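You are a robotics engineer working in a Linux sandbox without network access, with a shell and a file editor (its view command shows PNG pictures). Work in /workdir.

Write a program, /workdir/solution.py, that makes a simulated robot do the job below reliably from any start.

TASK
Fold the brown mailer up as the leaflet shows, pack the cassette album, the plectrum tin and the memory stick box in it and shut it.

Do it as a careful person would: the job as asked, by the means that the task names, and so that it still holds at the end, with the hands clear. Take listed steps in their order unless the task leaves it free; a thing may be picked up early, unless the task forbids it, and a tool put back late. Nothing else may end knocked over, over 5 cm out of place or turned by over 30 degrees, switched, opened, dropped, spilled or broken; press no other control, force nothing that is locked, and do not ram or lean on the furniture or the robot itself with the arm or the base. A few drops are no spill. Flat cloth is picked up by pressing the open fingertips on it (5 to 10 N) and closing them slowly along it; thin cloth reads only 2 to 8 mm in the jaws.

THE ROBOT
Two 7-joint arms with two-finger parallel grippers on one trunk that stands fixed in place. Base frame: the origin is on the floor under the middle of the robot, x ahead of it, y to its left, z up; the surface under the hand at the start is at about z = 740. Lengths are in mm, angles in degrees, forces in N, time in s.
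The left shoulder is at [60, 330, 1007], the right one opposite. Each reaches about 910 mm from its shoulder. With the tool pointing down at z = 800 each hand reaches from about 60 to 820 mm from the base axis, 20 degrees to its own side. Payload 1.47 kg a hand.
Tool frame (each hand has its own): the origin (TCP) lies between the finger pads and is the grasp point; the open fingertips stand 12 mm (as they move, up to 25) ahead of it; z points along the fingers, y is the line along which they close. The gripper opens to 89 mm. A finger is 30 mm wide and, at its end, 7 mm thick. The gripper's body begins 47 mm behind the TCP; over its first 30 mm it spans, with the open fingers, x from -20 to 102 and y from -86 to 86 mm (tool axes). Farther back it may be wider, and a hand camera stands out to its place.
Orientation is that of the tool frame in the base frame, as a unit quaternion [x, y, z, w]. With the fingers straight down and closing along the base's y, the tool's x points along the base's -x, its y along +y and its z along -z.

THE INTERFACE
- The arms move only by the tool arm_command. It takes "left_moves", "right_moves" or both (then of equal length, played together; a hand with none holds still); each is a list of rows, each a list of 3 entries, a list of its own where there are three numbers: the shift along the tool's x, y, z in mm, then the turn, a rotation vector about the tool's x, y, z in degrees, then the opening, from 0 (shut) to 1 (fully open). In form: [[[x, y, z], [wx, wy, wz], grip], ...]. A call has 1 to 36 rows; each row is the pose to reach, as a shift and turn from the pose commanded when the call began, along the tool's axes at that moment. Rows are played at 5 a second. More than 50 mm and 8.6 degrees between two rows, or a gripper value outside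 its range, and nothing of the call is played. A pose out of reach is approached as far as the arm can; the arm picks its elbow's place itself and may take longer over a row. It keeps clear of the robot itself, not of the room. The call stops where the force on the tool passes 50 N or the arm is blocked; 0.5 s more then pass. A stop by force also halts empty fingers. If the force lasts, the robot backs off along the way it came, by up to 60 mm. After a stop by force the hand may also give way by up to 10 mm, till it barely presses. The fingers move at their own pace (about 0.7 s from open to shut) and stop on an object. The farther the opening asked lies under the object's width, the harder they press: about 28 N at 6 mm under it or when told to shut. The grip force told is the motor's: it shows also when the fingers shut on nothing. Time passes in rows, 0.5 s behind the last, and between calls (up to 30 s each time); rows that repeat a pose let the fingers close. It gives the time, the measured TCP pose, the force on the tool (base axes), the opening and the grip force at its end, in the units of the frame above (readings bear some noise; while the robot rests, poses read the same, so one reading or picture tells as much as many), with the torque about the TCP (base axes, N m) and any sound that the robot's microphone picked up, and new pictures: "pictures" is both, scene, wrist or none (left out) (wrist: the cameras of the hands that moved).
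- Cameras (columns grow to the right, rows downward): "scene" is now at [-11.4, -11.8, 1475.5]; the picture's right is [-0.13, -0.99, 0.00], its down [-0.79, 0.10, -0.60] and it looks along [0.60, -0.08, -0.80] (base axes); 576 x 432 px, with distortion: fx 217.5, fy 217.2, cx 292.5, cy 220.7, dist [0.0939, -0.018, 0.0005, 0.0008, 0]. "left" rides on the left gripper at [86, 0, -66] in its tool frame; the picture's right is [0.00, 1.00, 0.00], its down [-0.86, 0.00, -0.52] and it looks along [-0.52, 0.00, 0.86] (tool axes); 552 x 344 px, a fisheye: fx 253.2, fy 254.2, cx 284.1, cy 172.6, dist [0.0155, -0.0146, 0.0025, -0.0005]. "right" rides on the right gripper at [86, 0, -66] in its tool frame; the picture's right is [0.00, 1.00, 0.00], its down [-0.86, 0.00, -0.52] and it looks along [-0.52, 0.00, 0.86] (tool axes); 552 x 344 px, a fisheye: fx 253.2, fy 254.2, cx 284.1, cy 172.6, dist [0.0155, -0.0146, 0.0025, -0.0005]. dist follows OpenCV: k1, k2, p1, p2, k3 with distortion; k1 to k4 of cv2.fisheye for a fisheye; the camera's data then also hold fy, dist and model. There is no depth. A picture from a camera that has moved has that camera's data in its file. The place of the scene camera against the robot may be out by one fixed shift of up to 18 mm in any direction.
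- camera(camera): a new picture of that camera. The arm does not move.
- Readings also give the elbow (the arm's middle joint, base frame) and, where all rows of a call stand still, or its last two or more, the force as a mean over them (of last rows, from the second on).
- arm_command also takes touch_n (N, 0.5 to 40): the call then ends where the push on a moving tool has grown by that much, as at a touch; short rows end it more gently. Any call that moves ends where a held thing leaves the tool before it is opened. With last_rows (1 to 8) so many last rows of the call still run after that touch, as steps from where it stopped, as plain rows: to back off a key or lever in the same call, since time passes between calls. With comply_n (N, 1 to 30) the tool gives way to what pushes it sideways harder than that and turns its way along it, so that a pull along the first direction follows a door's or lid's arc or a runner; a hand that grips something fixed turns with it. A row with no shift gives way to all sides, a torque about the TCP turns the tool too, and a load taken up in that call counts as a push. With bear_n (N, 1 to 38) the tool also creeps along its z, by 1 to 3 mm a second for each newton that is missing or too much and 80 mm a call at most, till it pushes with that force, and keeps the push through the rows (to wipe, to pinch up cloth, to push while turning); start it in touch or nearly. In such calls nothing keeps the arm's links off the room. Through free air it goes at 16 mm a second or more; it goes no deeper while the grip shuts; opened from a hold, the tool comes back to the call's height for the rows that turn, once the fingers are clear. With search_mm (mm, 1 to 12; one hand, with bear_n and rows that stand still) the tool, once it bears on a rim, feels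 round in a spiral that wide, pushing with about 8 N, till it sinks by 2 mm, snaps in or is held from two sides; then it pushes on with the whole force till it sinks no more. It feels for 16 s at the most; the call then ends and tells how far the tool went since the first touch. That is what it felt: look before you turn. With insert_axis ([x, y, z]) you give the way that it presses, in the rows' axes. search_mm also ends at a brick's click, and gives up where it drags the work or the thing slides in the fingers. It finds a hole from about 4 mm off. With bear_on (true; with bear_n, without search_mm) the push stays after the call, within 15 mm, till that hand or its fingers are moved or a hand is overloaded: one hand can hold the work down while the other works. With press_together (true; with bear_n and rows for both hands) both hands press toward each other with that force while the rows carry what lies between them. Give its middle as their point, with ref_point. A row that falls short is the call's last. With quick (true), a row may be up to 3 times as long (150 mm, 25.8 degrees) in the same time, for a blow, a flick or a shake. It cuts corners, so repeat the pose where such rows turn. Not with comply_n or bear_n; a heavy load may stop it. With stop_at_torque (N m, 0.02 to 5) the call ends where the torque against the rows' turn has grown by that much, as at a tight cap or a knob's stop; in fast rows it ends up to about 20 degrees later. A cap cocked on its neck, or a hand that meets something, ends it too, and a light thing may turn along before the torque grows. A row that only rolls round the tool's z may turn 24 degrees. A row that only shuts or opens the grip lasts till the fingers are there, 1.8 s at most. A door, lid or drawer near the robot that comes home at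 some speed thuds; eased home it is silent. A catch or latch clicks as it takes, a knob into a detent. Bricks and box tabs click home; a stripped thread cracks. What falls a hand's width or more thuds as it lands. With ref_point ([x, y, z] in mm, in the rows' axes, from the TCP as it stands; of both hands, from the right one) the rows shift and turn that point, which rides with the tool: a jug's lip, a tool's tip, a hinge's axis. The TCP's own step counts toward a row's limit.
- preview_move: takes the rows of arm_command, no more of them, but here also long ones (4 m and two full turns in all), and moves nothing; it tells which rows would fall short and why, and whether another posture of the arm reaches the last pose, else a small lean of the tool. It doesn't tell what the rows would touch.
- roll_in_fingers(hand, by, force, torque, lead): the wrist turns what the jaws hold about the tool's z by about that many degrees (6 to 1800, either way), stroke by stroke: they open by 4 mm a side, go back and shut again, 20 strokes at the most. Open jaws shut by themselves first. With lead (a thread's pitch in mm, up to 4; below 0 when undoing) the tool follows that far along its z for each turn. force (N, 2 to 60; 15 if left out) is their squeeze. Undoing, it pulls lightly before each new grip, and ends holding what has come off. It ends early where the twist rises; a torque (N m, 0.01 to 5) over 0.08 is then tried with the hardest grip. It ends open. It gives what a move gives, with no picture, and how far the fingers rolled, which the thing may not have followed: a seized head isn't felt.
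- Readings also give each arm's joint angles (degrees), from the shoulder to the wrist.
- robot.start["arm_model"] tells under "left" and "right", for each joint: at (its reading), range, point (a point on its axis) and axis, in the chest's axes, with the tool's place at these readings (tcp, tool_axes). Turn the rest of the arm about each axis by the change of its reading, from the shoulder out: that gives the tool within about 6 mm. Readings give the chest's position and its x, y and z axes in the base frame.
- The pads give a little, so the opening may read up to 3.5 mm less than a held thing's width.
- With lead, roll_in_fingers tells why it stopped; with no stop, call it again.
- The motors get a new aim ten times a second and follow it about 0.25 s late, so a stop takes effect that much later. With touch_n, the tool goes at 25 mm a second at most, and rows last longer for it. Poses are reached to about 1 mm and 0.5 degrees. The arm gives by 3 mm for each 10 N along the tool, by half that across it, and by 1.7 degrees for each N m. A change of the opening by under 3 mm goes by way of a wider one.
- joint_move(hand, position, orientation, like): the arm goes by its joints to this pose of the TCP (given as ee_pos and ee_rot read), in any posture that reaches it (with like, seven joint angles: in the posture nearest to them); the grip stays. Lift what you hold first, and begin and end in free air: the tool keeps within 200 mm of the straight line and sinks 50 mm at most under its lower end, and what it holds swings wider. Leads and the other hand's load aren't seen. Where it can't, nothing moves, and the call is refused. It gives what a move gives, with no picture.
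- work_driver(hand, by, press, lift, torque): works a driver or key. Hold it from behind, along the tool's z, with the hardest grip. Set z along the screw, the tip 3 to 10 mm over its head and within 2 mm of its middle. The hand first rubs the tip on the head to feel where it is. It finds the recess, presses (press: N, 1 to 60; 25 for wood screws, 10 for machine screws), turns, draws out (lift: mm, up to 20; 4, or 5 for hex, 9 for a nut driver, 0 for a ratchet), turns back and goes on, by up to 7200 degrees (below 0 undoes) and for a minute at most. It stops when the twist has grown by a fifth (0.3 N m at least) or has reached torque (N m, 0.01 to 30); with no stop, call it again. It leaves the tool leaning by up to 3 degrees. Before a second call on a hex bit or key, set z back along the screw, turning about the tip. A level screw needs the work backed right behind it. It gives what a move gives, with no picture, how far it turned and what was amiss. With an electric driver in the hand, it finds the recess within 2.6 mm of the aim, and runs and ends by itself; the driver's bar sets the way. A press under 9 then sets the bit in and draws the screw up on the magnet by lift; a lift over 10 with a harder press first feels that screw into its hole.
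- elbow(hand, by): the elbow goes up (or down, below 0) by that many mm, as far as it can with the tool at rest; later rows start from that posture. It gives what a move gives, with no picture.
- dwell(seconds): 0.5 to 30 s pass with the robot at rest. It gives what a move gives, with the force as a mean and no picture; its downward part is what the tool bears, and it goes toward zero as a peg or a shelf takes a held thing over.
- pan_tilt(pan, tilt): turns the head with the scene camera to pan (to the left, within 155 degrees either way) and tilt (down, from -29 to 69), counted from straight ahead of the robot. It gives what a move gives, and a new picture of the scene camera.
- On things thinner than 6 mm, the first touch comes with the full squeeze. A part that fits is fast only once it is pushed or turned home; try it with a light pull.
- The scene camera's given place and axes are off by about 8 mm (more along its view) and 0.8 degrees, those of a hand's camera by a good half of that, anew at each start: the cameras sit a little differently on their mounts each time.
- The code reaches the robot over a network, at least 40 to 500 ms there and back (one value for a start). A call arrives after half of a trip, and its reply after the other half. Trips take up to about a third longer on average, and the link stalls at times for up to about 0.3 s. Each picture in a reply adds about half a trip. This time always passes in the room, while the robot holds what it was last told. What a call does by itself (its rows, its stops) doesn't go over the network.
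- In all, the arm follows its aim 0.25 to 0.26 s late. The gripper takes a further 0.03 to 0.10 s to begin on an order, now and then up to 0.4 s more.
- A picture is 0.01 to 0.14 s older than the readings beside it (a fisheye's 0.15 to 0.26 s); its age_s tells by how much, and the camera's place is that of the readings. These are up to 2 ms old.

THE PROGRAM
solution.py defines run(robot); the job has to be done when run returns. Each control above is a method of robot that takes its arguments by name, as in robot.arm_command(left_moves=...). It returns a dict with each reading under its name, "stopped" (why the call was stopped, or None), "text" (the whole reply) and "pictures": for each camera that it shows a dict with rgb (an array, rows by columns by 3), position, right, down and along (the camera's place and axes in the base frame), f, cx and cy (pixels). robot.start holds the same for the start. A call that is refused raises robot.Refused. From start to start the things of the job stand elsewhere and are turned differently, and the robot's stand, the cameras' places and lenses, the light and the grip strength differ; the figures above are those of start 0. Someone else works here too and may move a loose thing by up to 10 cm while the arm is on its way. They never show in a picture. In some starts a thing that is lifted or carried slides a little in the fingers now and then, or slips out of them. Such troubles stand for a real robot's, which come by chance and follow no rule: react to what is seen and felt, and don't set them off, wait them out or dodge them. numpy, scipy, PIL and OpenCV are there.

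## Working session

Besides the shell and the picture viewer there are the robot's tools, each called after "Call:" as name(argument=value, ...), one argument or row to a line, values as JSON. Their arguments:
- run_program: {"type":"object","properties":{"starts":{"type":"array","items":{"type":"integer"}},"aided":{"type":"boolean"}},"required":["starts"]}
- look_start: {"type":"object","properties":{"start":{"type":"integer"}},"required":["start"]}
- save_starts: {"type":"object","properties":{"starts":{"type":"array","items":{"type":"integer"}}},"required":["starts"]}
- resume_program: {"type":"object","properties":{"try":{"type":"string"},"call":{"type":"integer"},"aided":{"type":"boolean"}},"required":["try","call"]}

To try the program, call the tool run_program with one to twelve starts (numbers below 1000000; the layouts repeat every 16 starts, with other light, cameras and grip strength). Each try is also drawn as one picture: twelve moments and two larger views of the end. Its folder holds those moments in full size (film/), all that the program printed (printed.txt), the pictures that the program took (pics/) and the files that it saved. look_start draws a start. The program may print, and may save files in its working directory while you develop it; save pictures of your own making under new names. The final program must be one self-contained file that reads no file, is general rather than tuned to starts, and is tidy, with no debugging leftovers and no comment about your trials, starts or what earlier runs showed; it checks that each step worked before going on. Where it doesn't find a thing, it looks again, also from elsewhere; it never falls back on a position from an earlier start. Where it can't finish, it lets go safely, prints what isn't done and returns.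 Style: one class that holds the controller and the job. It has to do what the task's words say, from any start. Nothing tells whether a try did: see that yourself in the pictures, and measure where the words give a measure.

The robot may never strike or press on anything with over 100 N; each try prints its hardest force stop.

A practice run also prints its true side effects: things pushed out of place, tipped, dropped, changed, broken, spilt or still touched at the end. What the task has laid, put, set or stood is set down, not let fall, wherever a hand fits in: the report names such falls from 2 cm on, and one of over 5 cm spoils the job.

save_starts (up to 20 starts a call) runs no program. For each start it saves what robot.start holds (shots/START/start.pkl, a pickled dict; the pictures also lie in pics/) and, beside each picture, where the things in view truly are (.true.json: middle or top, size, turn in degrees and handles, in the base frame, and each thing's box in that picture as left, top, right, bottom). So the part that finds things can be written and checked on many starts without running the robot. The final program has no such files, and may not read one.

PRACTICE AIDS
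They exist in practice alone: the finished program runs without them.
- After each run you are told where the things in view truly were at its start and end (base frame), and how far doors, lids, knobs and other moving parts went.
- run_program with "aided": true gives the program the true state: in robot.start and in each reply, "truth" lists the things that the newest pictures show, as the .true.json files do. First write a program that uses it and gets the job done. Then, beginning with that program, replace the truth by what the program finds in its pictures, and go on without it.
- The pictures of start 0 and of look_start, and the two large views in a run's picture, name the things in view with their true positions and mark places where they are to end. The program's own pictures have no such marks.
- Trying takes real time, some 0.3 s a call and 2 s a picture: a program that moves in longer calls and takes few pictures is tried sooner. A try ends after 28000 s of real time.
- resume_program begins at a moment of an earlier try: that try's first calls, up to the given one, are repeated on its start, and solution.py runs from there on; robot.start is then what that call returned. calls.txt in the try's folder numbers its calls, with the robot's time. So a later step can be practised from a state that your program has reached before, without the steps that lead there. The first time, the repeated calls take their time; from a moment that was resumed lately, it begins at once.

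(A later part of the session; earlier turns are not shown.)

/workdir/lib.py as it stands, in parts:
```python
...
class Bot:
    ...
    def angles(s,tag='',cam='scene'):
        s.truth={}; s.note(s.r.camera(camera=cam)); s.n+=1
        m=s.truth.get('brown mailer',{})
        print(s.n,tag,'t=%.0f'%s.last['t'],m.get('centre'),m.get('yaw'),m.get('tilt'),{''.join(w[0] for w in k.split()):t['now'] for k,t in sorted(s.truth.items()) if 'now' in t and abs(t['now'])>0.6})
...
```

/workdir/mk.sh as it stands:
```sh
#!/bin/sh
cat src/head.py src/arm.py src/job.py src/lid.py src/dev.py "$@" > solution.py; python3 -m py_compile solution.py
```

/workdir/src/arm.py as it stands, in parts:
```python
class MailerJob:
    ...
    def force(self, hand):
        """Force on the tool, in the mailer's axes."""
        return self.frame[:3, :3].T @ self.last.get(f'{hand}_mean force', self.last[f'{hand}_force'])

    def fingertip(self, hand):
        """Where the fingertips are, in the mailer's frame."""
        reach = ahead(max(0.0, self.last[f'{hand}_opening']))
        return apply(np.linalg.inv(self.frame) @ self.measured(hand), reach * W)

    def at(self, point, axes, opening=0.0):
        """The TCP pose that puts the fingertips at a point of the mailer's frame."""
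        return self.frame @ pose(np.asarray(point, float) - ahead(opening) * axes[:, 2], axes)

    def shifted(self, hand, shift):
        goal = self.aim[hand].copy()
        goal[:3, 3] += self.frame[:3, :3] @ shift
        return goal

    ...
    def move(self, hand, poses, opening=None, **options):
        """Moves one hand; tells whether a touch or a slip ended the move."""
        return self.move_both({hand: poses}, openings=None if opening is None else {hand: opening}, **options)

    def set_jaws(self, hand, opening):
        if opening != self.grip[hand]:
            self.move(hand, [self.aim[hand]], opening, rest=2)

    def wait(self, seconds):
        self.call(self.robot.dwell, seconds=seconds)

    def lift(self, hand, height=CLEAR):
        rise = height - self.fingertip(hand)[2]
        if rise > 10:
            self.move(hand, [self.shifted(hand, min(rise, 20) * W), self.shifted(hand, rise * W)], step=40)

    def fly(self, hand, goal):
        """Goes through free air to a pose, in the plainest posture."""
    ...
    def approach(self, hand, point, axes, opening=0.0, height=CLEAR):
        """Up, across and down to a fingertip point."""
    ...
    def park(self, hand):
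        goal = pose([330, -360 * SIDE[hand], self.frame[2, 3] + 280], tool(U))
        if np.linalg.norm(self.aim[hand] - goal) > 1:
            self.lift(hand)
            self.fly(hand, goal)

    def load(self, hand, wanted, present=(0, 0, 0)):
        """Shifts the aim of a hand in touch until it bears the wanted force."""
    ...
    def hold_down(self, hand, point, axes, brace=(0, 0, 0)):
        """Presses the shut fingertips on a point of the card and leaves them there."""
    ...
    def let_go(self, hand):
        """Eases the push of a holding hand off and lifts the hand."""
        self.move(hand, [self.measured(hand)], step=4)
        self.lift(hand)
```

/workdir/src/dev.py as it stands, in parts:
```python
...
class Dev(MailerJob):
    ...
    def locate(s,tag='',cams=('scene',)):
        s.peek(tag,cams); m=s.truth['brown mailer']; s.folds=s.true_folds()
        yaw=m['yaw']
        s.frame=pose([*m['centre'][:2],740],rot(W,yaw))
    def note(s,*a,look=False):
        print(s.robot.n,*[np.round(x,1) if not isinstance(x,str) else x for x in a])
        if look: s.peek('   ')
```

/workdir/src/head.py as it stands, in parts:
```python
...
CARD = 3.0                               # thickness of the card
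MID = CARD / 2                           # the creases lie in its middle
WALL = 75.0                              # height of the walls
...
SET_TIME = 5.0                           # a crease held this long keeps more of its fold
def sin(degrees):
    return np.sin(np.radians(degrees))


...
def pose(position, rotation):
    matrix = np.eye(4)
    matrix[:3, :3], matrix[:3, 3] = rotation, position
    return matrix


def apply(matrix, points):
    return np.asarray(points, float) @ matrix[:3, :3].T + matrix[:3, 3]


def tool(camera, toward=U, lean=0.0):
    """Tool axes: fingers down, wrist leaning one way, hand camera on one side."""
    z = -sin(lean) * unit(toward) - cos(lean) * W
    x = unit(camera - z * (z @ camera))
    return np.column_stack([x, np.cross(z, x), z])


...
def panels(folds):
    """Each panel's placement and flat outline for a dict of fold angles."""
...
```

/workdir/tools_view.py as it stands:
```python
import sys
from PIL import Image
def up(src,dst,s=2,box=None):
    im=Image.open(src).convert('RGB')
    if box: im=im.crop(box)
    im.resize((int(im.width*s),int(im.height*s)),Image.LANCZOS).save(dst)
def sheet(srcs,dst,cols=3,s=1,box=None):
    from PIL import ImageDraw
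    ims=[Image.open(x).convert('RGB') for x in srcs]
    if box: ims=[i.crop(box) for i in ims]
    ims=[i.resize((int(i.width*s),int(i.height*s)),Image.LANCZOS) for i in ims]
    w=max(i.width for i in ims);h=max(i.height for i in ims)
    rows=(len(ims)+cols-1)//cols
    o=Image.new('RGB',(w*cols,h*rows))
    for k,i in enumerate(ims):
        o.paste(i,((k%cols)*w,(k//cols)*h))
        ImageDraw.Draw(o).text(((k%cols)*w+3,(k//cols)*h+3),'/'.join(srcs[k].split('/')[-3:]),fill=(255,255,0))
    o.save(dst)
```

View /workdir/start0/pics/000_scene.png

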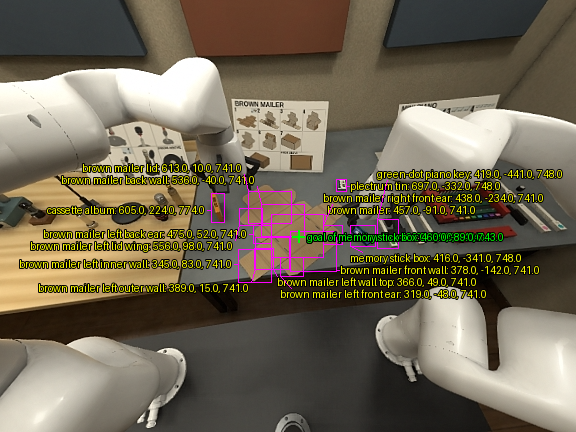

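```bash
cd /workdir && cat runs/053_start1/printed.txt | cut -c1-250 | head -60; python3 -c "
import json
for t in json.load(open('shots/1/pics/000_scene.true.json')): print(t)
" | cut -c1-400 | head -30
```

```text
1  t=590 [446.0, -30.0, 741.0] -96.0 0 {}
5 pinch 2.9 [-0. -0.  0.]
6 raised [0.7 0.3 3. ]
7     t=602 [448.0, -29.0, 741.0] -97.0 0 {'b': 90.6, 'f': 85.7, 'lw': 96.2, 'l': -31.8, 'rbe': 89.5, 'rw': 89.4}
10 45 [0.1 1.6 0.6] [ 2.3 -1.2  6. ]
11     t=613 [415.0, -44.0, 760.0] -73.0 12 {'f': 5.5, 'l': -29.3, 'rw': 115.6}
12 104 [-2.4  3.1  7.8] [ 2.2 -3.5  6.7]
13     t=617 [411.0, -52.0, 756.0] -70.0 10 {'f': 55.0, 'l': -30.4, 'rw': 116.9}
  ! 14 right hand out of reach, approached as far as the arm can: row 1 (row 1: the arm can't take that pose from this posture; short by 0.0 mm and 3.0 degre
15 released [0.4 1.2 0.3]
16     t=622 [390.0, -113.0, 742.0] -53.0 0 {'f': 27.9, 'l': -46.1, 'rw': 96.3}
21 held [-0.3 -0.   0.1] [107.6  -9.7  50.4]
22     t=636 [383.0, -124.0, 741.0] -50.0 0 {'lr': 87.7, 'lwtx': 87.7, 'l': -52.3}
23 0 [-0.4  0.1  0.6] [-45.   4. 176.]
24     t=641 [370.0, -149.0, 741.0] -31.0 0 {'f': 28.8, 'l': -50.6, 'rw': 92.9}
25 35 [-2.7  1.3  2.8] [-45.8 -38.7 125.8]
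26     t=646 [376.0, -168.0, 745.0] -10.0 2 {'f': 64.5, 'l': -76.0}
27 50 [-1.7  0.1  1.4] [-45.7 -48.4  99.1]
28     t=651 [375.0, -171.0, 749.0] -7.0 5 {'f': 82.4, 'l': -93.5}
29 56 [-2.   0.3  1.1] [-45.8 -50.5  87.8]
30     t=654 [376.0, -172.0, 749.0] -6.0 5 {'f': 85.8, 'l': -99.4}
31 62 [-2.2  0.4  1. ] [-44.7 -51.2  76.5]
32     t=657 [376.0, -172.0, 749.0] -5.0 5 {'f': 90.1, 'l': -105.2}
33 off
34     t=659 [383.0, -180.0, 741.0] 5.0 0 {'f': 72.5, 'l': -93.1}
36 down [-1.6  0.2  1.2] [-34.4 -34.4  80.2]
37     t=666 [378.0, -182.0, 741.0] 7.0 0 {'f': 85.6, 'l': -87.9}
41 pressed [-1.4 -0.4  1.2] [-40.3 -35.6  71.5]
42     t=678 [377.0, -182.0, 741.0] 7.0 0 {'f': 84.9, 'l': -92.1}
47 shut t=683 [377.0, -181.0, 741.0] 7.0 0 {'f': 50.3, 'l': -65.5}
51 later t=698 [377.0, -181.0, 741.0] 7.0 0 {}
{'right wall top x': 84.0, 'right roll': 179.4, 'right front ear': 89.5, 'right outer': 89.7, 'right inner wall x': 95.4, 'right wing': 92.9, 'lid': -65.5, 'right back ear': 89.5, 'flap': 50.3, 'back': 91.0, 'left wing': 96.0, 'front': 85.6, 'left wa
time_s
things
```

View /workdir/runs/053_start1/film.png

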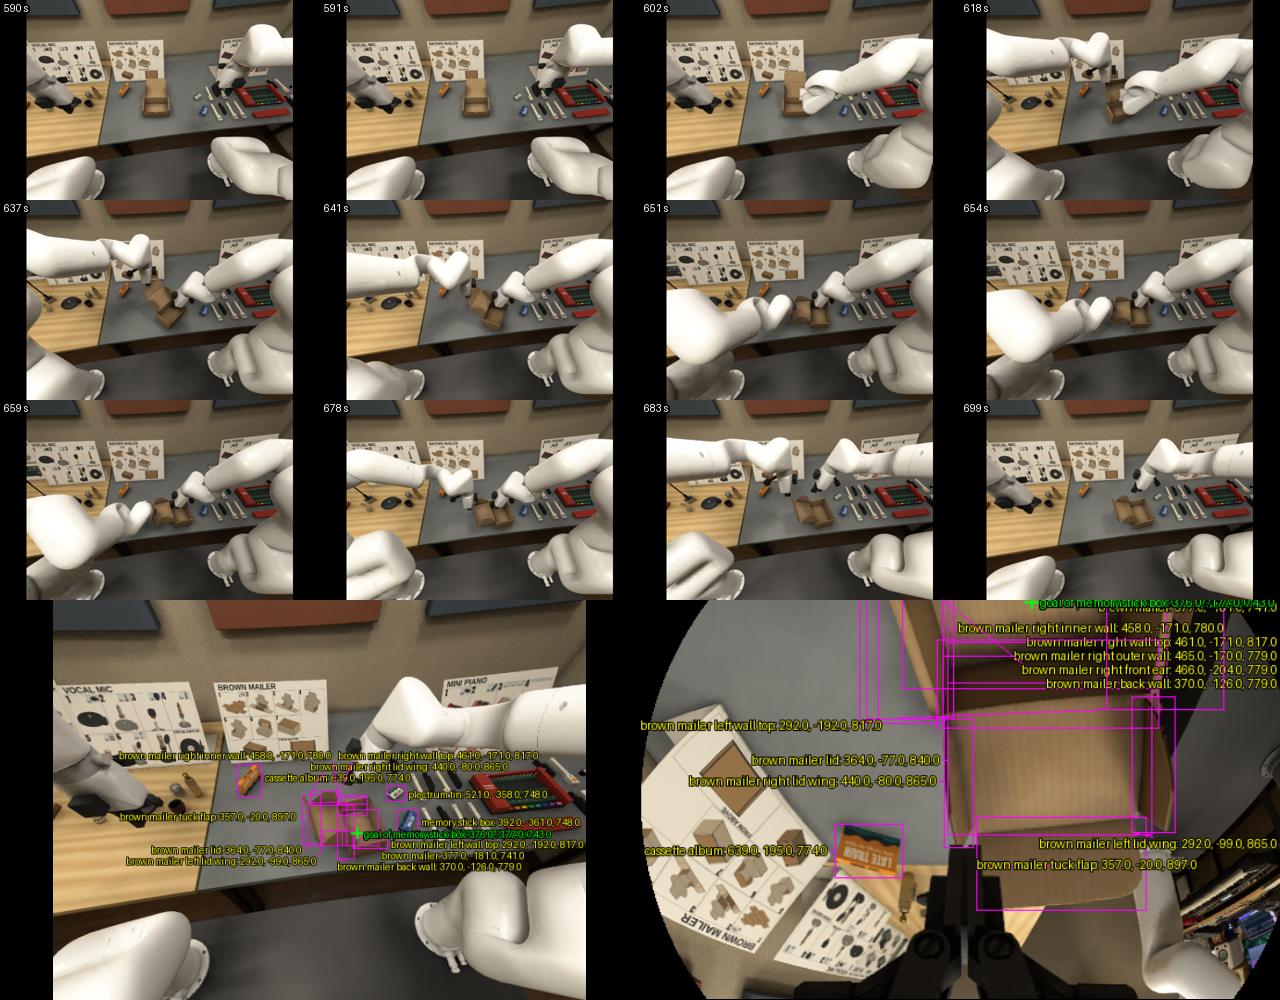

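```bash
cd /workdir && cat > src/lid.py <<'EOF'

    # --------------------------------------------------------------- closing

    def on_lid(self, lid, flap, name, point):
        """Where a point of the lid or of its flap lies for these fold angles."""
        return apply(panels({'back': 90, 'lid': lid, 'flap': flap})[name][0], point)

    def hold_box(self):
        """Holds the box down by the outer edge of its left wall, clear of the wings' way."""
        self.hold_down('left', [-96, -10, WALL - 1], tool(-U, -U, 27))

    def raise_lid(self, end=-8):
        """Pinches a wing and swings the lid up by it."""
        start = self.folds['lid']

        def pinch(lid):
            axes = tool(V, -V, np.interp(lid, [start, end], [-10, 40]))
            return self.frame @ pose(self.on_lid(lid, 0, 'lid', [77, 193, 43]), axes)

        axes = tool(V, -V, -10)
        self.approach('right', self.on_lid(start, 0, 'lid', [76, 193, 43]) + 24 * axes[:, 2], axes, 40, 240)
        self.move('right', [pinch(start)], 0, step=2, rest=6)
        self.note('pinch', self.last['right_opening'], self.force('right'))
        self.move('right', [pinch(lid) for lid in np.linspace(start, end, 18)[1:]], rest=4)
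        self.note('raised', self.force('right'), self.force('left'), look=True)
        self.load('right', 0 * W, self.force('right'))
        self.set_jaws('right', 40)
        back = -self.frame[:3, :3].T @ self.aim['right'][:3, 2]
        self.move('right', [self.shifted('right', 70 * back), self.shifted('right', 70 * back + 50 * U + 30 * W)])
        self.note('off', look=True)

    def bend_flap(self, peak=113):
        """Pinches the flap and carries it back, so that it folds against the lid."""
        def pinch(lid, flap):
            return self.at(self.on_lid(lid, flap, 'flap', [-5, 241.5 + 40, MID]), tool(U, -V, lid + flap), 3)

        start = self.folds['lid']
        tip = self.on_lid(start, 0, 'flap', [-5, 311.5, MID])
        self.approach('right', tip - 25 * W - 5 * V, tool(U), 80, 300)
        self.move('right', [pinch(-5, 0)], step=8)
        self.move('right', [pinch(-5, 0)], 0, rest=6)
        self.note('pinch', self.last['right_opening'], self.force('right'), look=True)
        self.move('right', [pinch(*pair) for pair in np.linspace((-5, 0), (-40, 55), 12)[1:]], rest=3)
        self.note('half', self.force('right'), self.force('left'), look=True)
        self.move('right', [pinch(*pair) for pair in np.linspace((-40, 55), (-78, peak), 12)[1:]], rest=3)
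        self.note('peak', self.force('right'), self.force('left'), look=True)
        self.move('right', [pinch(*pair) for pair in np.linspace((-78, peak), (-20, 60), 14)[1:]], rest=3)
        self.note('back', self.force('right'), self.force('left'), look=True)
        self.set_jaws('right', 40)
        back = -self.frame[:3, :3].T @ self.aim['right'][:3, 2]
        self.move('right', [self.shifted('right', 55 * back)])
        self.note('off', look=True)

    def shut_lid(self, opening=66):
        """Leads the flap into the box with one finger and presses the lid home with the other."""
        def straddle(lid, flap):
            axes = tool(U, -V, np.interp(lid, [20, 60], [0, 22]))
            rearward = axes[:, 1] * np.sign(axes[1, 1])
            along, across = (58, 7) if lid + flap < 90 else (51, 0)
            contact = self.on_lid(lid, flap, 'flap', [-10, 241.5 + along, 0])
            return self.at(contact + (across + opening / 2) * rearward, axes, opening)

        start, rest = self.folds['lid'], self.folds['flap']
        self.lift('right', 280)
        self.fly('right', self.frame @ pose([-10, 120, 310], tool(U)))
        self.move('right', [straddle(start - 8, rest)], opening, step=15, rest=2)
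        self.note('behind', self.force('right'), look=True)
        for a, b in ((start - 8, 10), (10, 30), (30, 45), (45, 53), (53, 60)):
            self.move('right', [straddle(lid, np.interp(lid, [start, 10, 45], [rest, rest + 10, 112]))
                                for lid in np.linspace(a, b, 12)[1:]], step=8, rest=3)
            self.note(b, self.force('right'), self.fingertip('right'), look=True)
        self.move('right', [self.shifted('right', -22 * V)], step=3, rest=3)
        self.note('forward', self.force('right'), self.fingertip('right'), look=True)
        drop = self.fingertip('right')[2] + opening / 2 * sin(22) - (WALL + CARD + 1)
        self.move('right', [self.shifted('right', -drop * W)], step=3, rest=4)
        self.note('down', self.force('right'), self.fingertip('right'), look=True)
        self.load('right', 10 * W, self.force('right'))
        self.wait(2 * SET_TIME)
        self.note('pressed', self.force('right'), self.fingertip('right'), look=True)
        self.let_go('right')
EOF
cat > x2.py <<'EOF'
def run(robot):
    j=Dev(robot); j.locate(); j.folds.setdefault('lid',-86)
    j.hold_box(); j.note('held',j.force('left'),j.fingertip('left')); j.locate()
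    j.raise_lid(); j.locate('raised'); j.bend_flap(); j.locate('bent'); j.shut_lid(); j.let_go('left')
    j.locate('shut'); j.wait(10); j.park('left'); j.locate('later',('scene','right')); print(j.folds)
EOF
./mk.sh x2.py
```

```text
(no output)
```

Call:
resume_program(
  try="051_start1",
  call=263,
  aided=true,
)

```text
start 1: the program ran to its end; ended at 740 s after 70 calls; force stops 0; side effects: none; picture: runs/054_start1/film.png
truly, at the start (base frame, mm): brown mailer middle [440.0, -29.0, 741.0], turned -99.0 degrees; cassette album middle [639.0, 195.0, 774.0], turned -32.0 degrees; brown mailer inside top [444.0, -30.0, 743.0], turned -99.0 degrees; plectrum tin middle [521.0, -358.0, 748.0], turned 122.0 degrees; memory stick box middle [392.0, -361.0, 748.0], turned 141.0 degrees; brown mailer right inner wall middle [408.0, -234.0, 741.0], turned to 0.0 degrees (shut 90.0, open 0.0); brown mailer right wall top middle [414.0, -194.0, 741.0], turned to 0.0 degrees (shut 90.0, open 0.0); brown mailer right outer wall middle [421.0, -154.0, 741.0], turned to -0.0 degrees (shut 90.0, open 0.0); brown mailer right back ear middle [515.0, -153.0, 741.0], turned to 0.0 degrees (shut 90.0, open 0.0); brown mailer left front ear middle [365.0, 94.0, 741.0], turned to -0.0 degrees (shut 90.0, open 0.0); brown mailer right front ear middle [332.0, -124.0, 741.0], turned to -0.0 degrees (shut 90.0, open 0.0); brown mailer left outer wall middle [459.0, 95.0, 741.0], turned to -0.0 degrees (shut 90.0, open 0.0); brown mailer front wall middle [347.0, -15.0, 741.0], turned to -0.0 degrees (shut 90.0, open 0.0); brown mailer left wall top middle [466.0, 135.0, 741.0], turned to 0.0 degrees (shut 90.0, open 0.0); green-dot piano key middle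 [370.0, -441.0, 748.0], turned -88.0 degrees; brown mailer right lid wing middle [608.0, -162.0, 741.0], turned to 0.0 degrees (shut 90.0, open 0.0)
truly, at the end (base frame, mm): brown mailer middle [434.0, -31.0, 741.0], turned -103.0 degrees; cassette album middle [639.0, 195.0, 774.0], turned -32.0 degrees; brown mailer inside top [438.0, -32.0, 743.0], turned -103.0 degrees; plectrum tin middle [521.0, -358.0, 748.0], turned 122.0 degrees; brown mailer left wall top middle [453.0, 52.0, 817.0], turned to 87.6 degrees (shut 90.0, open 0.0); brown mailer right wall top middle [415.0, -114.0, 817.0], turned to 83.7 degrees (shut 90.0, open 0.0); brown mailer front wall middle [376.0, -18.0, 779.0], turned to 85.6 degrees (shut 90.0, open 0.0); brown mailer left lid wing middle [550.0, 18.0, 856.0], turned to 96.1 degrees (shut 90.0, open 0.0); brown mailer left front ear middle [420.0, 59.0, 779.0], turned to 89.5 degrees (shut 90.0, open 0.0); brown mailer right lid wing middle [515.0, -133.0, 856.0], turned to 83.4 degrees (shut 90.0, open 0.0); brown mailer left inner wall middle [452.0, 48.0, 780.0], turned to 91.8 degrees (shut 90.0, open 0.0); brown mailer right front ear middle [381.0, -107.0, 779.0], turned to 89.5 degrees (shut 90.0, open 0.0); brown mailer lid middle [540.0, -56.0, 829.0], turned to -77.8 degrees (shut 90.0, open 0.0); brown mailer right inner wall middle [415.0, -111.0, 780.0], turned to 95.7 degrees (shut 90.0, open 0.0); brown mailer left outer wall middle [454.0, 55.0, 779.0], turned to 89.6 degrees (shut 90.0, open 0.0); brown mailer right outer wall middle [414.0, -118.0, 779.0], turned to 89.7 degrees (shut 90.0, open 0.0)
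truly, parts that move: brown mailer right inner wall turns from 90 (shut) to 0 (open) degrees: 0 at the start, 0 to 95.7 on the way, 95.7 at the end; brown mailer right wall top turns from 90 (shut) to 0 (open) degrees: 0 at the start, 0 to 84.2 on the way, 83.7 at the end; brown mailer right outer wall turns from 90 (shut) to 0 (open) degrees: -0 at the start, -0 to 89.7 on the way, 89.7 at the end; brown mailer right back ear turns from 90 (shut) to 0 (open) degrees: 0 at the start, 0 to 89.5 on the way, 89.5 at the end; brown mailer left front ear turns from 90 (shut) to 0 (open) degrees: -0 at the start, -0 to 89.7 on the way, 89.5 at the end; brown mailer right front ear turns from 90 (shut) to 0 (open) degrees: -0 at the start, -0 to 89.5 on the way, 89.5 at the end; brown mailer left outer wall turns from 90 (shut) to 0 (open) degrees: -0 at the start, -0 to 90.1 on the way, 89.6 at the end; brown mailer front wall turns from 90 (shut) to 0 (open) degrees: -0 at the start, -0 to 85.7 on the way, 85.6 at the end
1  t=590 [446.0, -30.0, 741.0] -96.0 0 {}
7 held [-0.6 -0.2 28.8] [-98.1 -10.1  72.6]
8  t=604 [446.0, -30.0, 744.0] -96.0 2 {'b': 90.4, 'f': 85.7, 'lbe': 89.5, 'lfe': 89.5, 'liwx': 91.7, 'lo': 89.6, 'lr': 179.5, 'lwtx': 87.8, 'lw': 96.2, 'l': -85.4}
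12 pinch 2.8 [-1.5 -0.8 -0.1]
13 raised [12.9  8.3 12.4] [-2.  -3.4 28.7]
14     t=619 [433.0, -30.0, 743.0] -103.0 1 {'l': -33.3, 'rbe': 89.5, 'rw': 84.8}
19 off
20     t=628 [433.0, -31.0, 742.0] -103.0 1 {'b': 91.0, 'l': -63.1, 'rw': 83.3}
21 raised t=628 [433.0, -31.0, 743.0] -103.0 1 {}
27 pinch 0.0 [-0.1 -0.  -0. ]
28     t=645 [434.0, -31.0, 742.0] -103.0 1 {'l': -66.5}
29 half [-0.3  0.3  0. ] [-0.7 -1.4 27.6]
30     t=648 [434.0, -31.0, 742.0] -103.0 1 {}
31 peak [0.1 0.2 0.2] [-0.5 -0.9 27.4]
32     t=652 [434.0, -31.0, 742.0] -103.0 1 {}
33 back [ 0.1  0.1 -0. ] [-0.5 -1.  27. ]
34     t=656 [434.0, -31.0, 742.0] -103.0 1 {}
36 off
37     t=660 [434.0, -31.0, 742.0] -103.0 1 {}
38 bent t=660 [434.0, -31.0, 742.0] -103.0 1 {}
41 behind [ 0.3  0.4 -0.1]
42     t=670 [434.0, -31.0, 742.0] -103.0 0 {'l': -77.9}
43 10 [ 0.1 -0.1 -0.2] [ -8.9  59.  239.4]
44     t=679 [434.0, -31.0, 742.0] -103.0 0 {}
45 30 [-0.3 -0.  -0.3] [-10.2 -16.3 169.2]
46     t=685 [434.0, -31.0, 742.0] -103.0 0 {}
47 45 [0.  0.  0.1] [ -9.6 -11.1 116. ]
48     t=688 [434.0, -31.0, 742.0] -103.0 0 {}
49 53 [-0.1 -0.2  0. ] [ -9.4 -14.1 103.7]
50     t=692 [434.0, -31.0, 742.0] -103.0 0 {}
51 60 [-0.1 -0.1  0.2] [-11.  -17.1  93.4]
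52     t=696 [434.0, -31.0, 742.0] -103.0 0 {}
53 forward [-0.   0.   0.1] [-10.8 -38.   93.6]
54     t=699 [434.0, -31.0, 742.0] -103.0 0 {}
55 down [-0.1 -0.   0. ] [ -9.7 -39.3  67.1]
56     t=703 [434.0, -31.0, 742.0] -103.0 0 {}
60 pressed [-0.   0.1 -0. ] [ -3.7 -42.6  50.1]
61     t=720 [434.0, -31.0, 742.0] -103.0 0 {}
66 shut t=726 [434.0, -31.0, 741.0] -103.0 0 {}
70 later t=740 [434.0, -31.0, 741.0] -103.0 0 {}
{'right wall top x': 83.7, 'right roll': 179.4, 'right front ear': 89.5, 'right outer': 89.7, 'right inner wall x': 95.7, 'right wing': 83.4, 'left wall top x': 87.6, 'left roll': 179.39999999999998, 'left outer': 89.6, 'left inner wall x': 91.8, 'left front ear': 89.5, 'left back ear': 89.5, 'left wing': 96.1, 'front': 85.6, 'back': 90.9, 'lid': -77.8, 'right back ear': 89.5, 'flap': -0.0}
```

```bash
cd /workdir && python3 - <<'EOF'
import re
s=open('src/lid.py').read()
a=s.index("    def hold_box"); b=s.index("    def bend_flap")
s=s[:a]+'''    def hold_box(self):
        """Holds the box down by the outer edge of its left wall, clear of the wings' way."""
        self.hold_down('left', [-96, -10, WALL - 1], tool(-U, -U, 27), -5 * U)

    def raise_lid(self, by=52):
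        """Pinches a wing and swings the lid up by it."""
        start = self.folds['lid']

        def pinch(turn, u=76.5, opening=3):
            axes = tool(V, -V, turn - 10)
            centre = self.on_lid(start + turn, 0, 'lid', [u, 193, 43])
            return self.frame @ pose(centre, axes)

        axes = tool(V, -V, -10)
        self.approach('right', self.on_lid(start, 0, 'lid', [76, 193, 43]) + 24 * axes[:, 2], axes, 40, 250)
        self.move('right', [pinch(0)], 0, step=2, rest=6)
        self.note('pinch', self.last['right_opening'], self.force('right'))
        self.move('right', [pinch(turn) for turn in np.linspace(0, by, 14)[1:]], rest=4)
        self.note('raised', self.force('right'), self.force('left'), look=True)
        self.set_jaws('right', 40)
        back = -self.frame[:3, :3].T @ self.aim['right'][:3, 2]
        self.move('right', [self.shifted('right', 70 * back), self.shifted('right', 70 * back + 50 * U + 30 * W)])
        self.note('off', look=True)

'''+s[b:]
open('src/lid.py','w').write(s)
EOF
cat > x2.py <<'EOF'
def run(robot):
    j=Dev(robot); j.locate(); j.folds.setdefault('lid',-86)
    j.raise_lid(); j.locate('raised'); j.raise_lid(); j.locate('raised')
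    j.hold_box(); j.note('held',j.force('left'),j.fingertip('left')); j.locate()
    j.bend_flap(); j.locate('bent'); j.shut_lid(); j.let_go('left')
    j.locate('shut'); j.wait(10); j.park('left'); j.locate('later',('scene','right')); print(j.folds)
EOF
./mk.sh x2.py
```

```text
(no output)
```

Call:
resume_program(
  try="051_start1",
  call=263,
  aided=true,
)

```text
start 1: the program ran to its end; ended at 746 s after 79 calls; force stops 0; side effects: none; picture: runs/055_start1/film.png
truly, at the start (base frame, mm): brown mailer middle [440.0, -29.0, 741.0], turned -99.0 degrees; cassette album middle [639.0, 195.0, 774.0], turned -32.0 degrees; brown mailer inside top [444.0, -30.0, 743.0], turned -99.0 degrees; plectrum tin middle [521.0, -358.0, 748.0], turned 122.0 degrees; memory stick box middle [392.0, -361.0, 748.0], turned 141.0 degrees; brown mailer right inner wall middle [408.0, -234.0, 741.0], turned to 0.0 degrees (shut 90.0, open 0.0); brown mailer right wall top middle [414.0, -194.0, 741.0], turned to 0.0 degrees (shut 90.0, open 0.0); brown mailer right outer wall middle [421.0, -154.0, 741.0], turned to -0.0 degrees (shut 90.0, open 0.0); brown mailer right back ear middle [515.0, -153.0, 741.0], turned to 0.0 degrees (shut 90.0, open 0.0); brown mailer left front ear middle [365.0, 94.0, 741.0], turned to -0.0 degrees (shut 90.0, open 0.0); brown mailer right front ear middle [332.0, -124.0, 741.0], turned to -0.0 degrees (shut 90.0, open 0.0); brown mailer left outer wall middle [459.0, 95.0, 741.0], turned to -0.0 degrees (shut 90.0, open 0.0); brown mailer front wall middle [347.0, -15.0, 741.0], turned to -0.0 degrees (shut 90.0, open 0.0); brown mailer left wall top middle [466.0, 135.0, 741.0], turned to 0.0 degrees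 (shut 90.0, open 0.0); green-dot piano key middle [370.0, -441.0, 748.0], turned -88.0 degrees; brown mailer right lid wing middle [608.0, -162.0, 741.0], turned to 0.0 degrees (shut 90.0, open 0.0)
truly, at the end (base frame, mm): brown mailer middle [453.0, -31.0, 741.0], turned -97.0 degrees; cassette album middle [639.0, 195.0, 774.0], turned -32.0 degrees; plectrum tin middle [521.0, -358.0, 748.0], turned 122.0 degrees; memory stick box middle [392.0, -361.0, 748.0], turned 141.0 degrees; brown mailer lid middle [462.0, -32.0, 817.0], turned to 95.2 degrees (shut 90.0, open 0.0); brown mailer left wall top middle [463.0, 54.0, 817.0], turned to 87.3 degrees (shut 90.0, open 0.0); brown mailer tuck flap middle [404.0, -25.0, 784.0], turned to 83.3 degrees (shut 90.0, open 0.0); brown mailer front wall middle [394.0, -23.0, 779.0], turned to 85.4 degrees (shut 90.0, open 0.0); brown mailer right wall top middle [442.0, -115.0, 817.0], turned to 83.6 degrees (shut 90.0, open 0.0); brown mailer left lid wing middle [472.0, 42.0, 789.0], turned to 96.1 degrees (shut 90.0, open 0.0); brown mailer left front ear middle [429.0, 58.0, 780.0], turned to 89.5 degrees (shut 90.0, open 0.0); brown mailer left inner wall middle [463.0, 50.0, 780.0], turned to 92.1 degrees (shut 90.0, open 0.0); brown mailer right lid wing middle [453.0, -109.0, 789.0], turned to 89.2 degrees (shut 90.0, open 0.0); brown mailer left outer wall middle [464.0, 57.0, 779.0], turned to 89.6 degrees (shut 90.0, open 0.0); brown mailer right front ear middle [408.0, -111.0, 780.0], turned to 89.5 degrees (shut 90.0, open 0.0); brown mailer right inner wall middle [443.0, -112.0, 780.0], turned to 95.8 degrees (shut 90.0, open 0.0)
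truly, parts that move: brown mailer right inner wall turns from 90 (shut) to 0 (open) degrees: 0 at the start, 0 to 95.8 on the way, 95.8 at the end; brown mailer right wall top turns from 90 (shut) to 0 (open) degrees: 0 at the start, 0 to 84.2 on the way, 83.6 at the end; brown mailer right outer wall turns from 90 (shut) to 0 (open) degrees: -0 at the start, -0 to 89.7 on the way, 89.7 at the end; brown mailer right back ear turns from 90 (shut) to 0 (open) degrees: 0 at the start, 0 to 89.5 on the way, 89.5 at the end; brown mailer left front ear turns from 90 (shut) to 0 (open) degrees: -0 at the start, -0 to 90.4 on the way, 89.5 at the end; brown mailer right front ear turns from 90 (shut) to 0 (open) degrees: -0 at the start, -0 to 89.5 on the way, 89.5 at the end; brown mailer left outer wall turns from 90 (shut) to 0 (open) degrees: -0 at the start, -0 to 90.3 on the way, 89.6 at the end; brown mailer front wall turns from 90 (shut) to 0 (open) degrees: -0 at the start, -0 to 85.7 on the way, 85.4 at the end
 -65.1}
11 raised t=608 [447.0, -28.0, 741.0] -97.0 0 {}
16 pinch 2.8 [-0.1  0.1 -0. ]
17 raised [0.5 0.8 2.8] [-0.2 -0.   0.1]
18     t=622 [451.0, -27.0, 741.0] -98.0 0 {'l': -13.4, 'rw': 88.8}
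20 off
21     t=626 [450.0, -27.0, 741.0] -98.0 0 {'l': -43.1}
22 raised t=626 [450.0, -27.0, 741.0] -98.0 0 {}
29 held [-5.  -1.  27.7] [-94.4  -9.8  73.4]
30  t=643 [450.0, -27.0, 741.0] -98.0 0 {'lbe': 90.0, 'lfe': 90.0, 'liwx': 91.9, 'lo': 90.3, 'lr': 179.5, 'lwtx': 87.6}
36 pinch 3.4 [ 0.4  0.5 -0. ]
37     t=658 [450.0, -28.0, 741.0] -98.0 0 {'l': -5.9}
38 half [0.7 0.5 3.1] [-5.  -0.5 27.5]
39     t=661 [451.0, -28.0, 741.0] -98.0 0 {'f': 54.9, 'l': -41.5}
40 peak [ 1.3 -0.8  1.3] [-4.7 -0.4 27.2]
41     t=665 [451.0, -28.0, 741.0] -98.0 0 {'f': 111.9, 'l': -78.3}
42 back [2.5 0.6 2.1] [-5.7 -0.8 27.3]
43     t=669 [451.0, -28.0, 742.0] -98.0 0 {'l': -21.4}
45 off
46     t=673 [451.0, -28.0, 741.0] -98.0 0 {'l': -32.3}
47 bent t=673 [451.0, -28.0, 741.0] -98.0 0 {}
50 behind [ 0.1 -0.1 -0.2]
51     t=681 [451.0, -29.0, 741.0] -98.0 0 {'f': 59.2, 'l': -34.3}
52 10 [ 6.   7.8 28.6] [-11.8  44.9 177.7]
53     t=686 [451.0, -29.0, 741.0] -98.0 0 {'f': 114.3, 'l': -20.1}
54 30 [ 0.9 -2.8  4.8] [-11.9   3.3 138.2]
55     t=690 [451.0, -29.0, 741.0] -98.0 0 {'f': 112.2, 'l': 29.4}
56 45 [ 0.5 -3.3  3.6] [-11.8 -12.7 119. ]
57     t=694 [451.0, -29.0, 741.0] -98.0 0 {'f': 107.9, 'l': 45.3}
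58 53 [ 1.  -4.4  4. ] [-11.6 -18.5 107.3]
59     t=697 [451.0, -29.0, 741.0] -98.0 0 {'f': 104.4, 'l': 55.2}
60 60 [-1.2 -3.5  3. ] [-11.6 -20.5  97.2]
61     t=701 [452.0, -29.0, 741.0] -98.0 0 {'f': 105.2, 'l': 60.7}
62 forward [-0.5 -1.8  2.9] [-11.2 -39.7  95.6]
63     t=704 [452.0, -29.0, 741.0] -98.0 0 {'f': 95.4, 'l': 69.4}
64 down [-0.9 -3.2  2.2] [-10.9 -40.6  67.4]
65     t=708 [452.0, -29.0, 741.0] -98.0 0 {'f': 91.5, 'l': 82.8}
69 pressed [ 0.1 -3.3  1.1] [ -8.7 -50.   52.4]
70     t=725 [453.0, -30.0, 741.0] -97.0 0 {'l': 95.1}
75 shut t=731 [453.0, -31.0, 741.0] -97.0 0 {'f': 83.3, 'lbe': 89.5, 'lfe': 89.5, 'lo': 89.6}
79 later t=745 [453.0, -31.0, 741.0] -97.0 0 {}
{'right wall top x': 83.6, 'right roll': 179.39999999999998, 'right front ear': 89.5, 'right outer': 89.7, 'right inner wall x': 95.8, 'right wing': 89.2, 'lid': 95.2, 'right back ear': 89.5, 'flap': 83.3, 'back': 91.0, 'left wing': 96.1, 'front': 85.4, 'left wall top x': 87.3, 'left roll': 179.39999999999998, 'left outer': 89.6, 'left inner wall x': 92.1, 'left front ear': 89.5, 'left back ear': 89.5}
```

View /workdir/runs/055_start1/film.png

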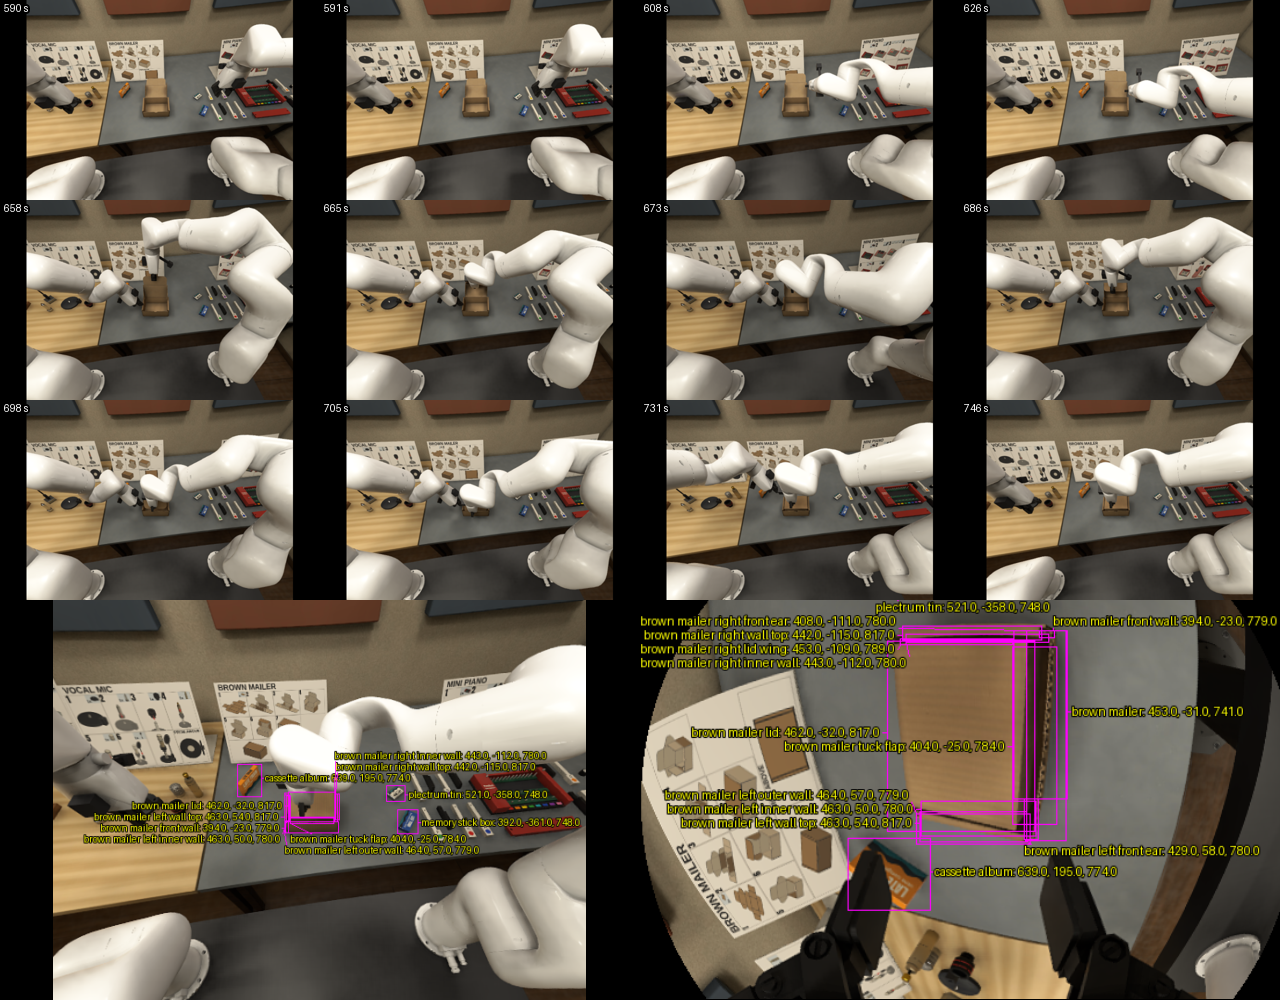

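```bash
cd /workdir && head -12 runs/055_start1/printed.txt | cut -c1-200; ls runs/055_start1/pics | tr '\n' ' '
```

```text
1  t=590 [446.0, -30.0, 741.0] -96.0 0 {}
5 pinch 2.6 [-0.2  0.1  0.3]
6 raised [0.2 1.  4.4] [0.2 0.2 0. ]
7     t=604 [448.0, -29.0, 741.0] -96.0 0 {'b': 91.0, 'f': 85.7, 'lw': 96.2, 'l': -34.0, 'rbe': 89.5, 'rw': 89.5}
9 off
10     t=608 [447.0, -28.0, 741.0] -97.0 0 {'l': -65.1}
11 raised t=608 [447.0, -28.0, 741.0] -97.0 0 {}
16 pinch 2.8 [-0.1  0.1 -0. ]
17 raised [0.5 0.8 2.8] [-0.2 -0.   0.1]
18     t=622 [451.0, -27.0, 741.0] -98.0 0 {'l': -13.4, 'rw': 88.8}
20 off
21     t=626 [450.0, -27.0, 741.0] -98.0 0 {'l': -43.1}
316_scene.json 316_scene.png 317_scene.json 317_scene.png 323_scene.json 323_scene.png 326_scene.json 326_scene.png 327_scene.json 327_scene.png 334_scene.json 334_scene.png 337_scene.json 337_scene.png 338_scene.json 338_scene.png 346_scene.json 346_scene.png 353_scene.json 353_scene.png 355_scene.json 355_scene.png 357_scene.json 357_scene.png 359_scene.json 359_scene.png 362_scene.json 362_scene.png 363_scene.json 363_scene.png 367_scene.json 367_scene.png 369_scene.json 369_scene.png 371_scene.json 371_scene.png 373_scene.json 373_scene.png 375_scene.json 375_scene.png 377_scene.json 377_scene.png 379_scene.json 379_scene.png 381_scene.json 381_scene.png 386_scene.json 386_scene.png 391_scene.json 391_scene.png 394_scene.json 394_scene.png 395_right.json 395_right.png 
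```

```bash
cd /workdir && python3 -c "
from tools_view import *
d='runs/055_start1/pics/'
sheet([d+f'{n}_scene.png' for n in (367,369,371,373,375,377,379,381,386)],'v/a.png',3,3.2,(220,120,350,250))
up(d+'395_right.png','v/b.png',2)
"; tail -32 runs/055_start1/calls.txt | cut -c1-200
```

```text
311 674.3 s arm_command
312 677.9 s joint_move
313 680.6 s arm_command
314 680.8 s camera
315 685.8 s arm_command
316 686.0 s camera
317 689.7 s arm_command
318 689.9 s camera
319 693.5 s arm_command
320 693.7 s camera
321 697.3 s arm_command
322 697.6 s camera
323 701.2 s arm_command
324 701.4 s camera
325 704.4 s arm_command
326 704.6 s camera
327 708.2 s arm_command
328 708.4 s camera
329 710.4 s arm_command
330 712.3 s arm_command
331 714.2 s arm_command
332 724.9 s dwell
333 725.1 s camera
334 726.1 s arm_command
335 727.9 s arm_command
336 729.6 s arm_command
337 731.1 s arm_command
338 731.3 s camera
339 742.2 s dwell
340 745.0 s joint_move
341 745.1 s camera
342 745.5 s camera
```

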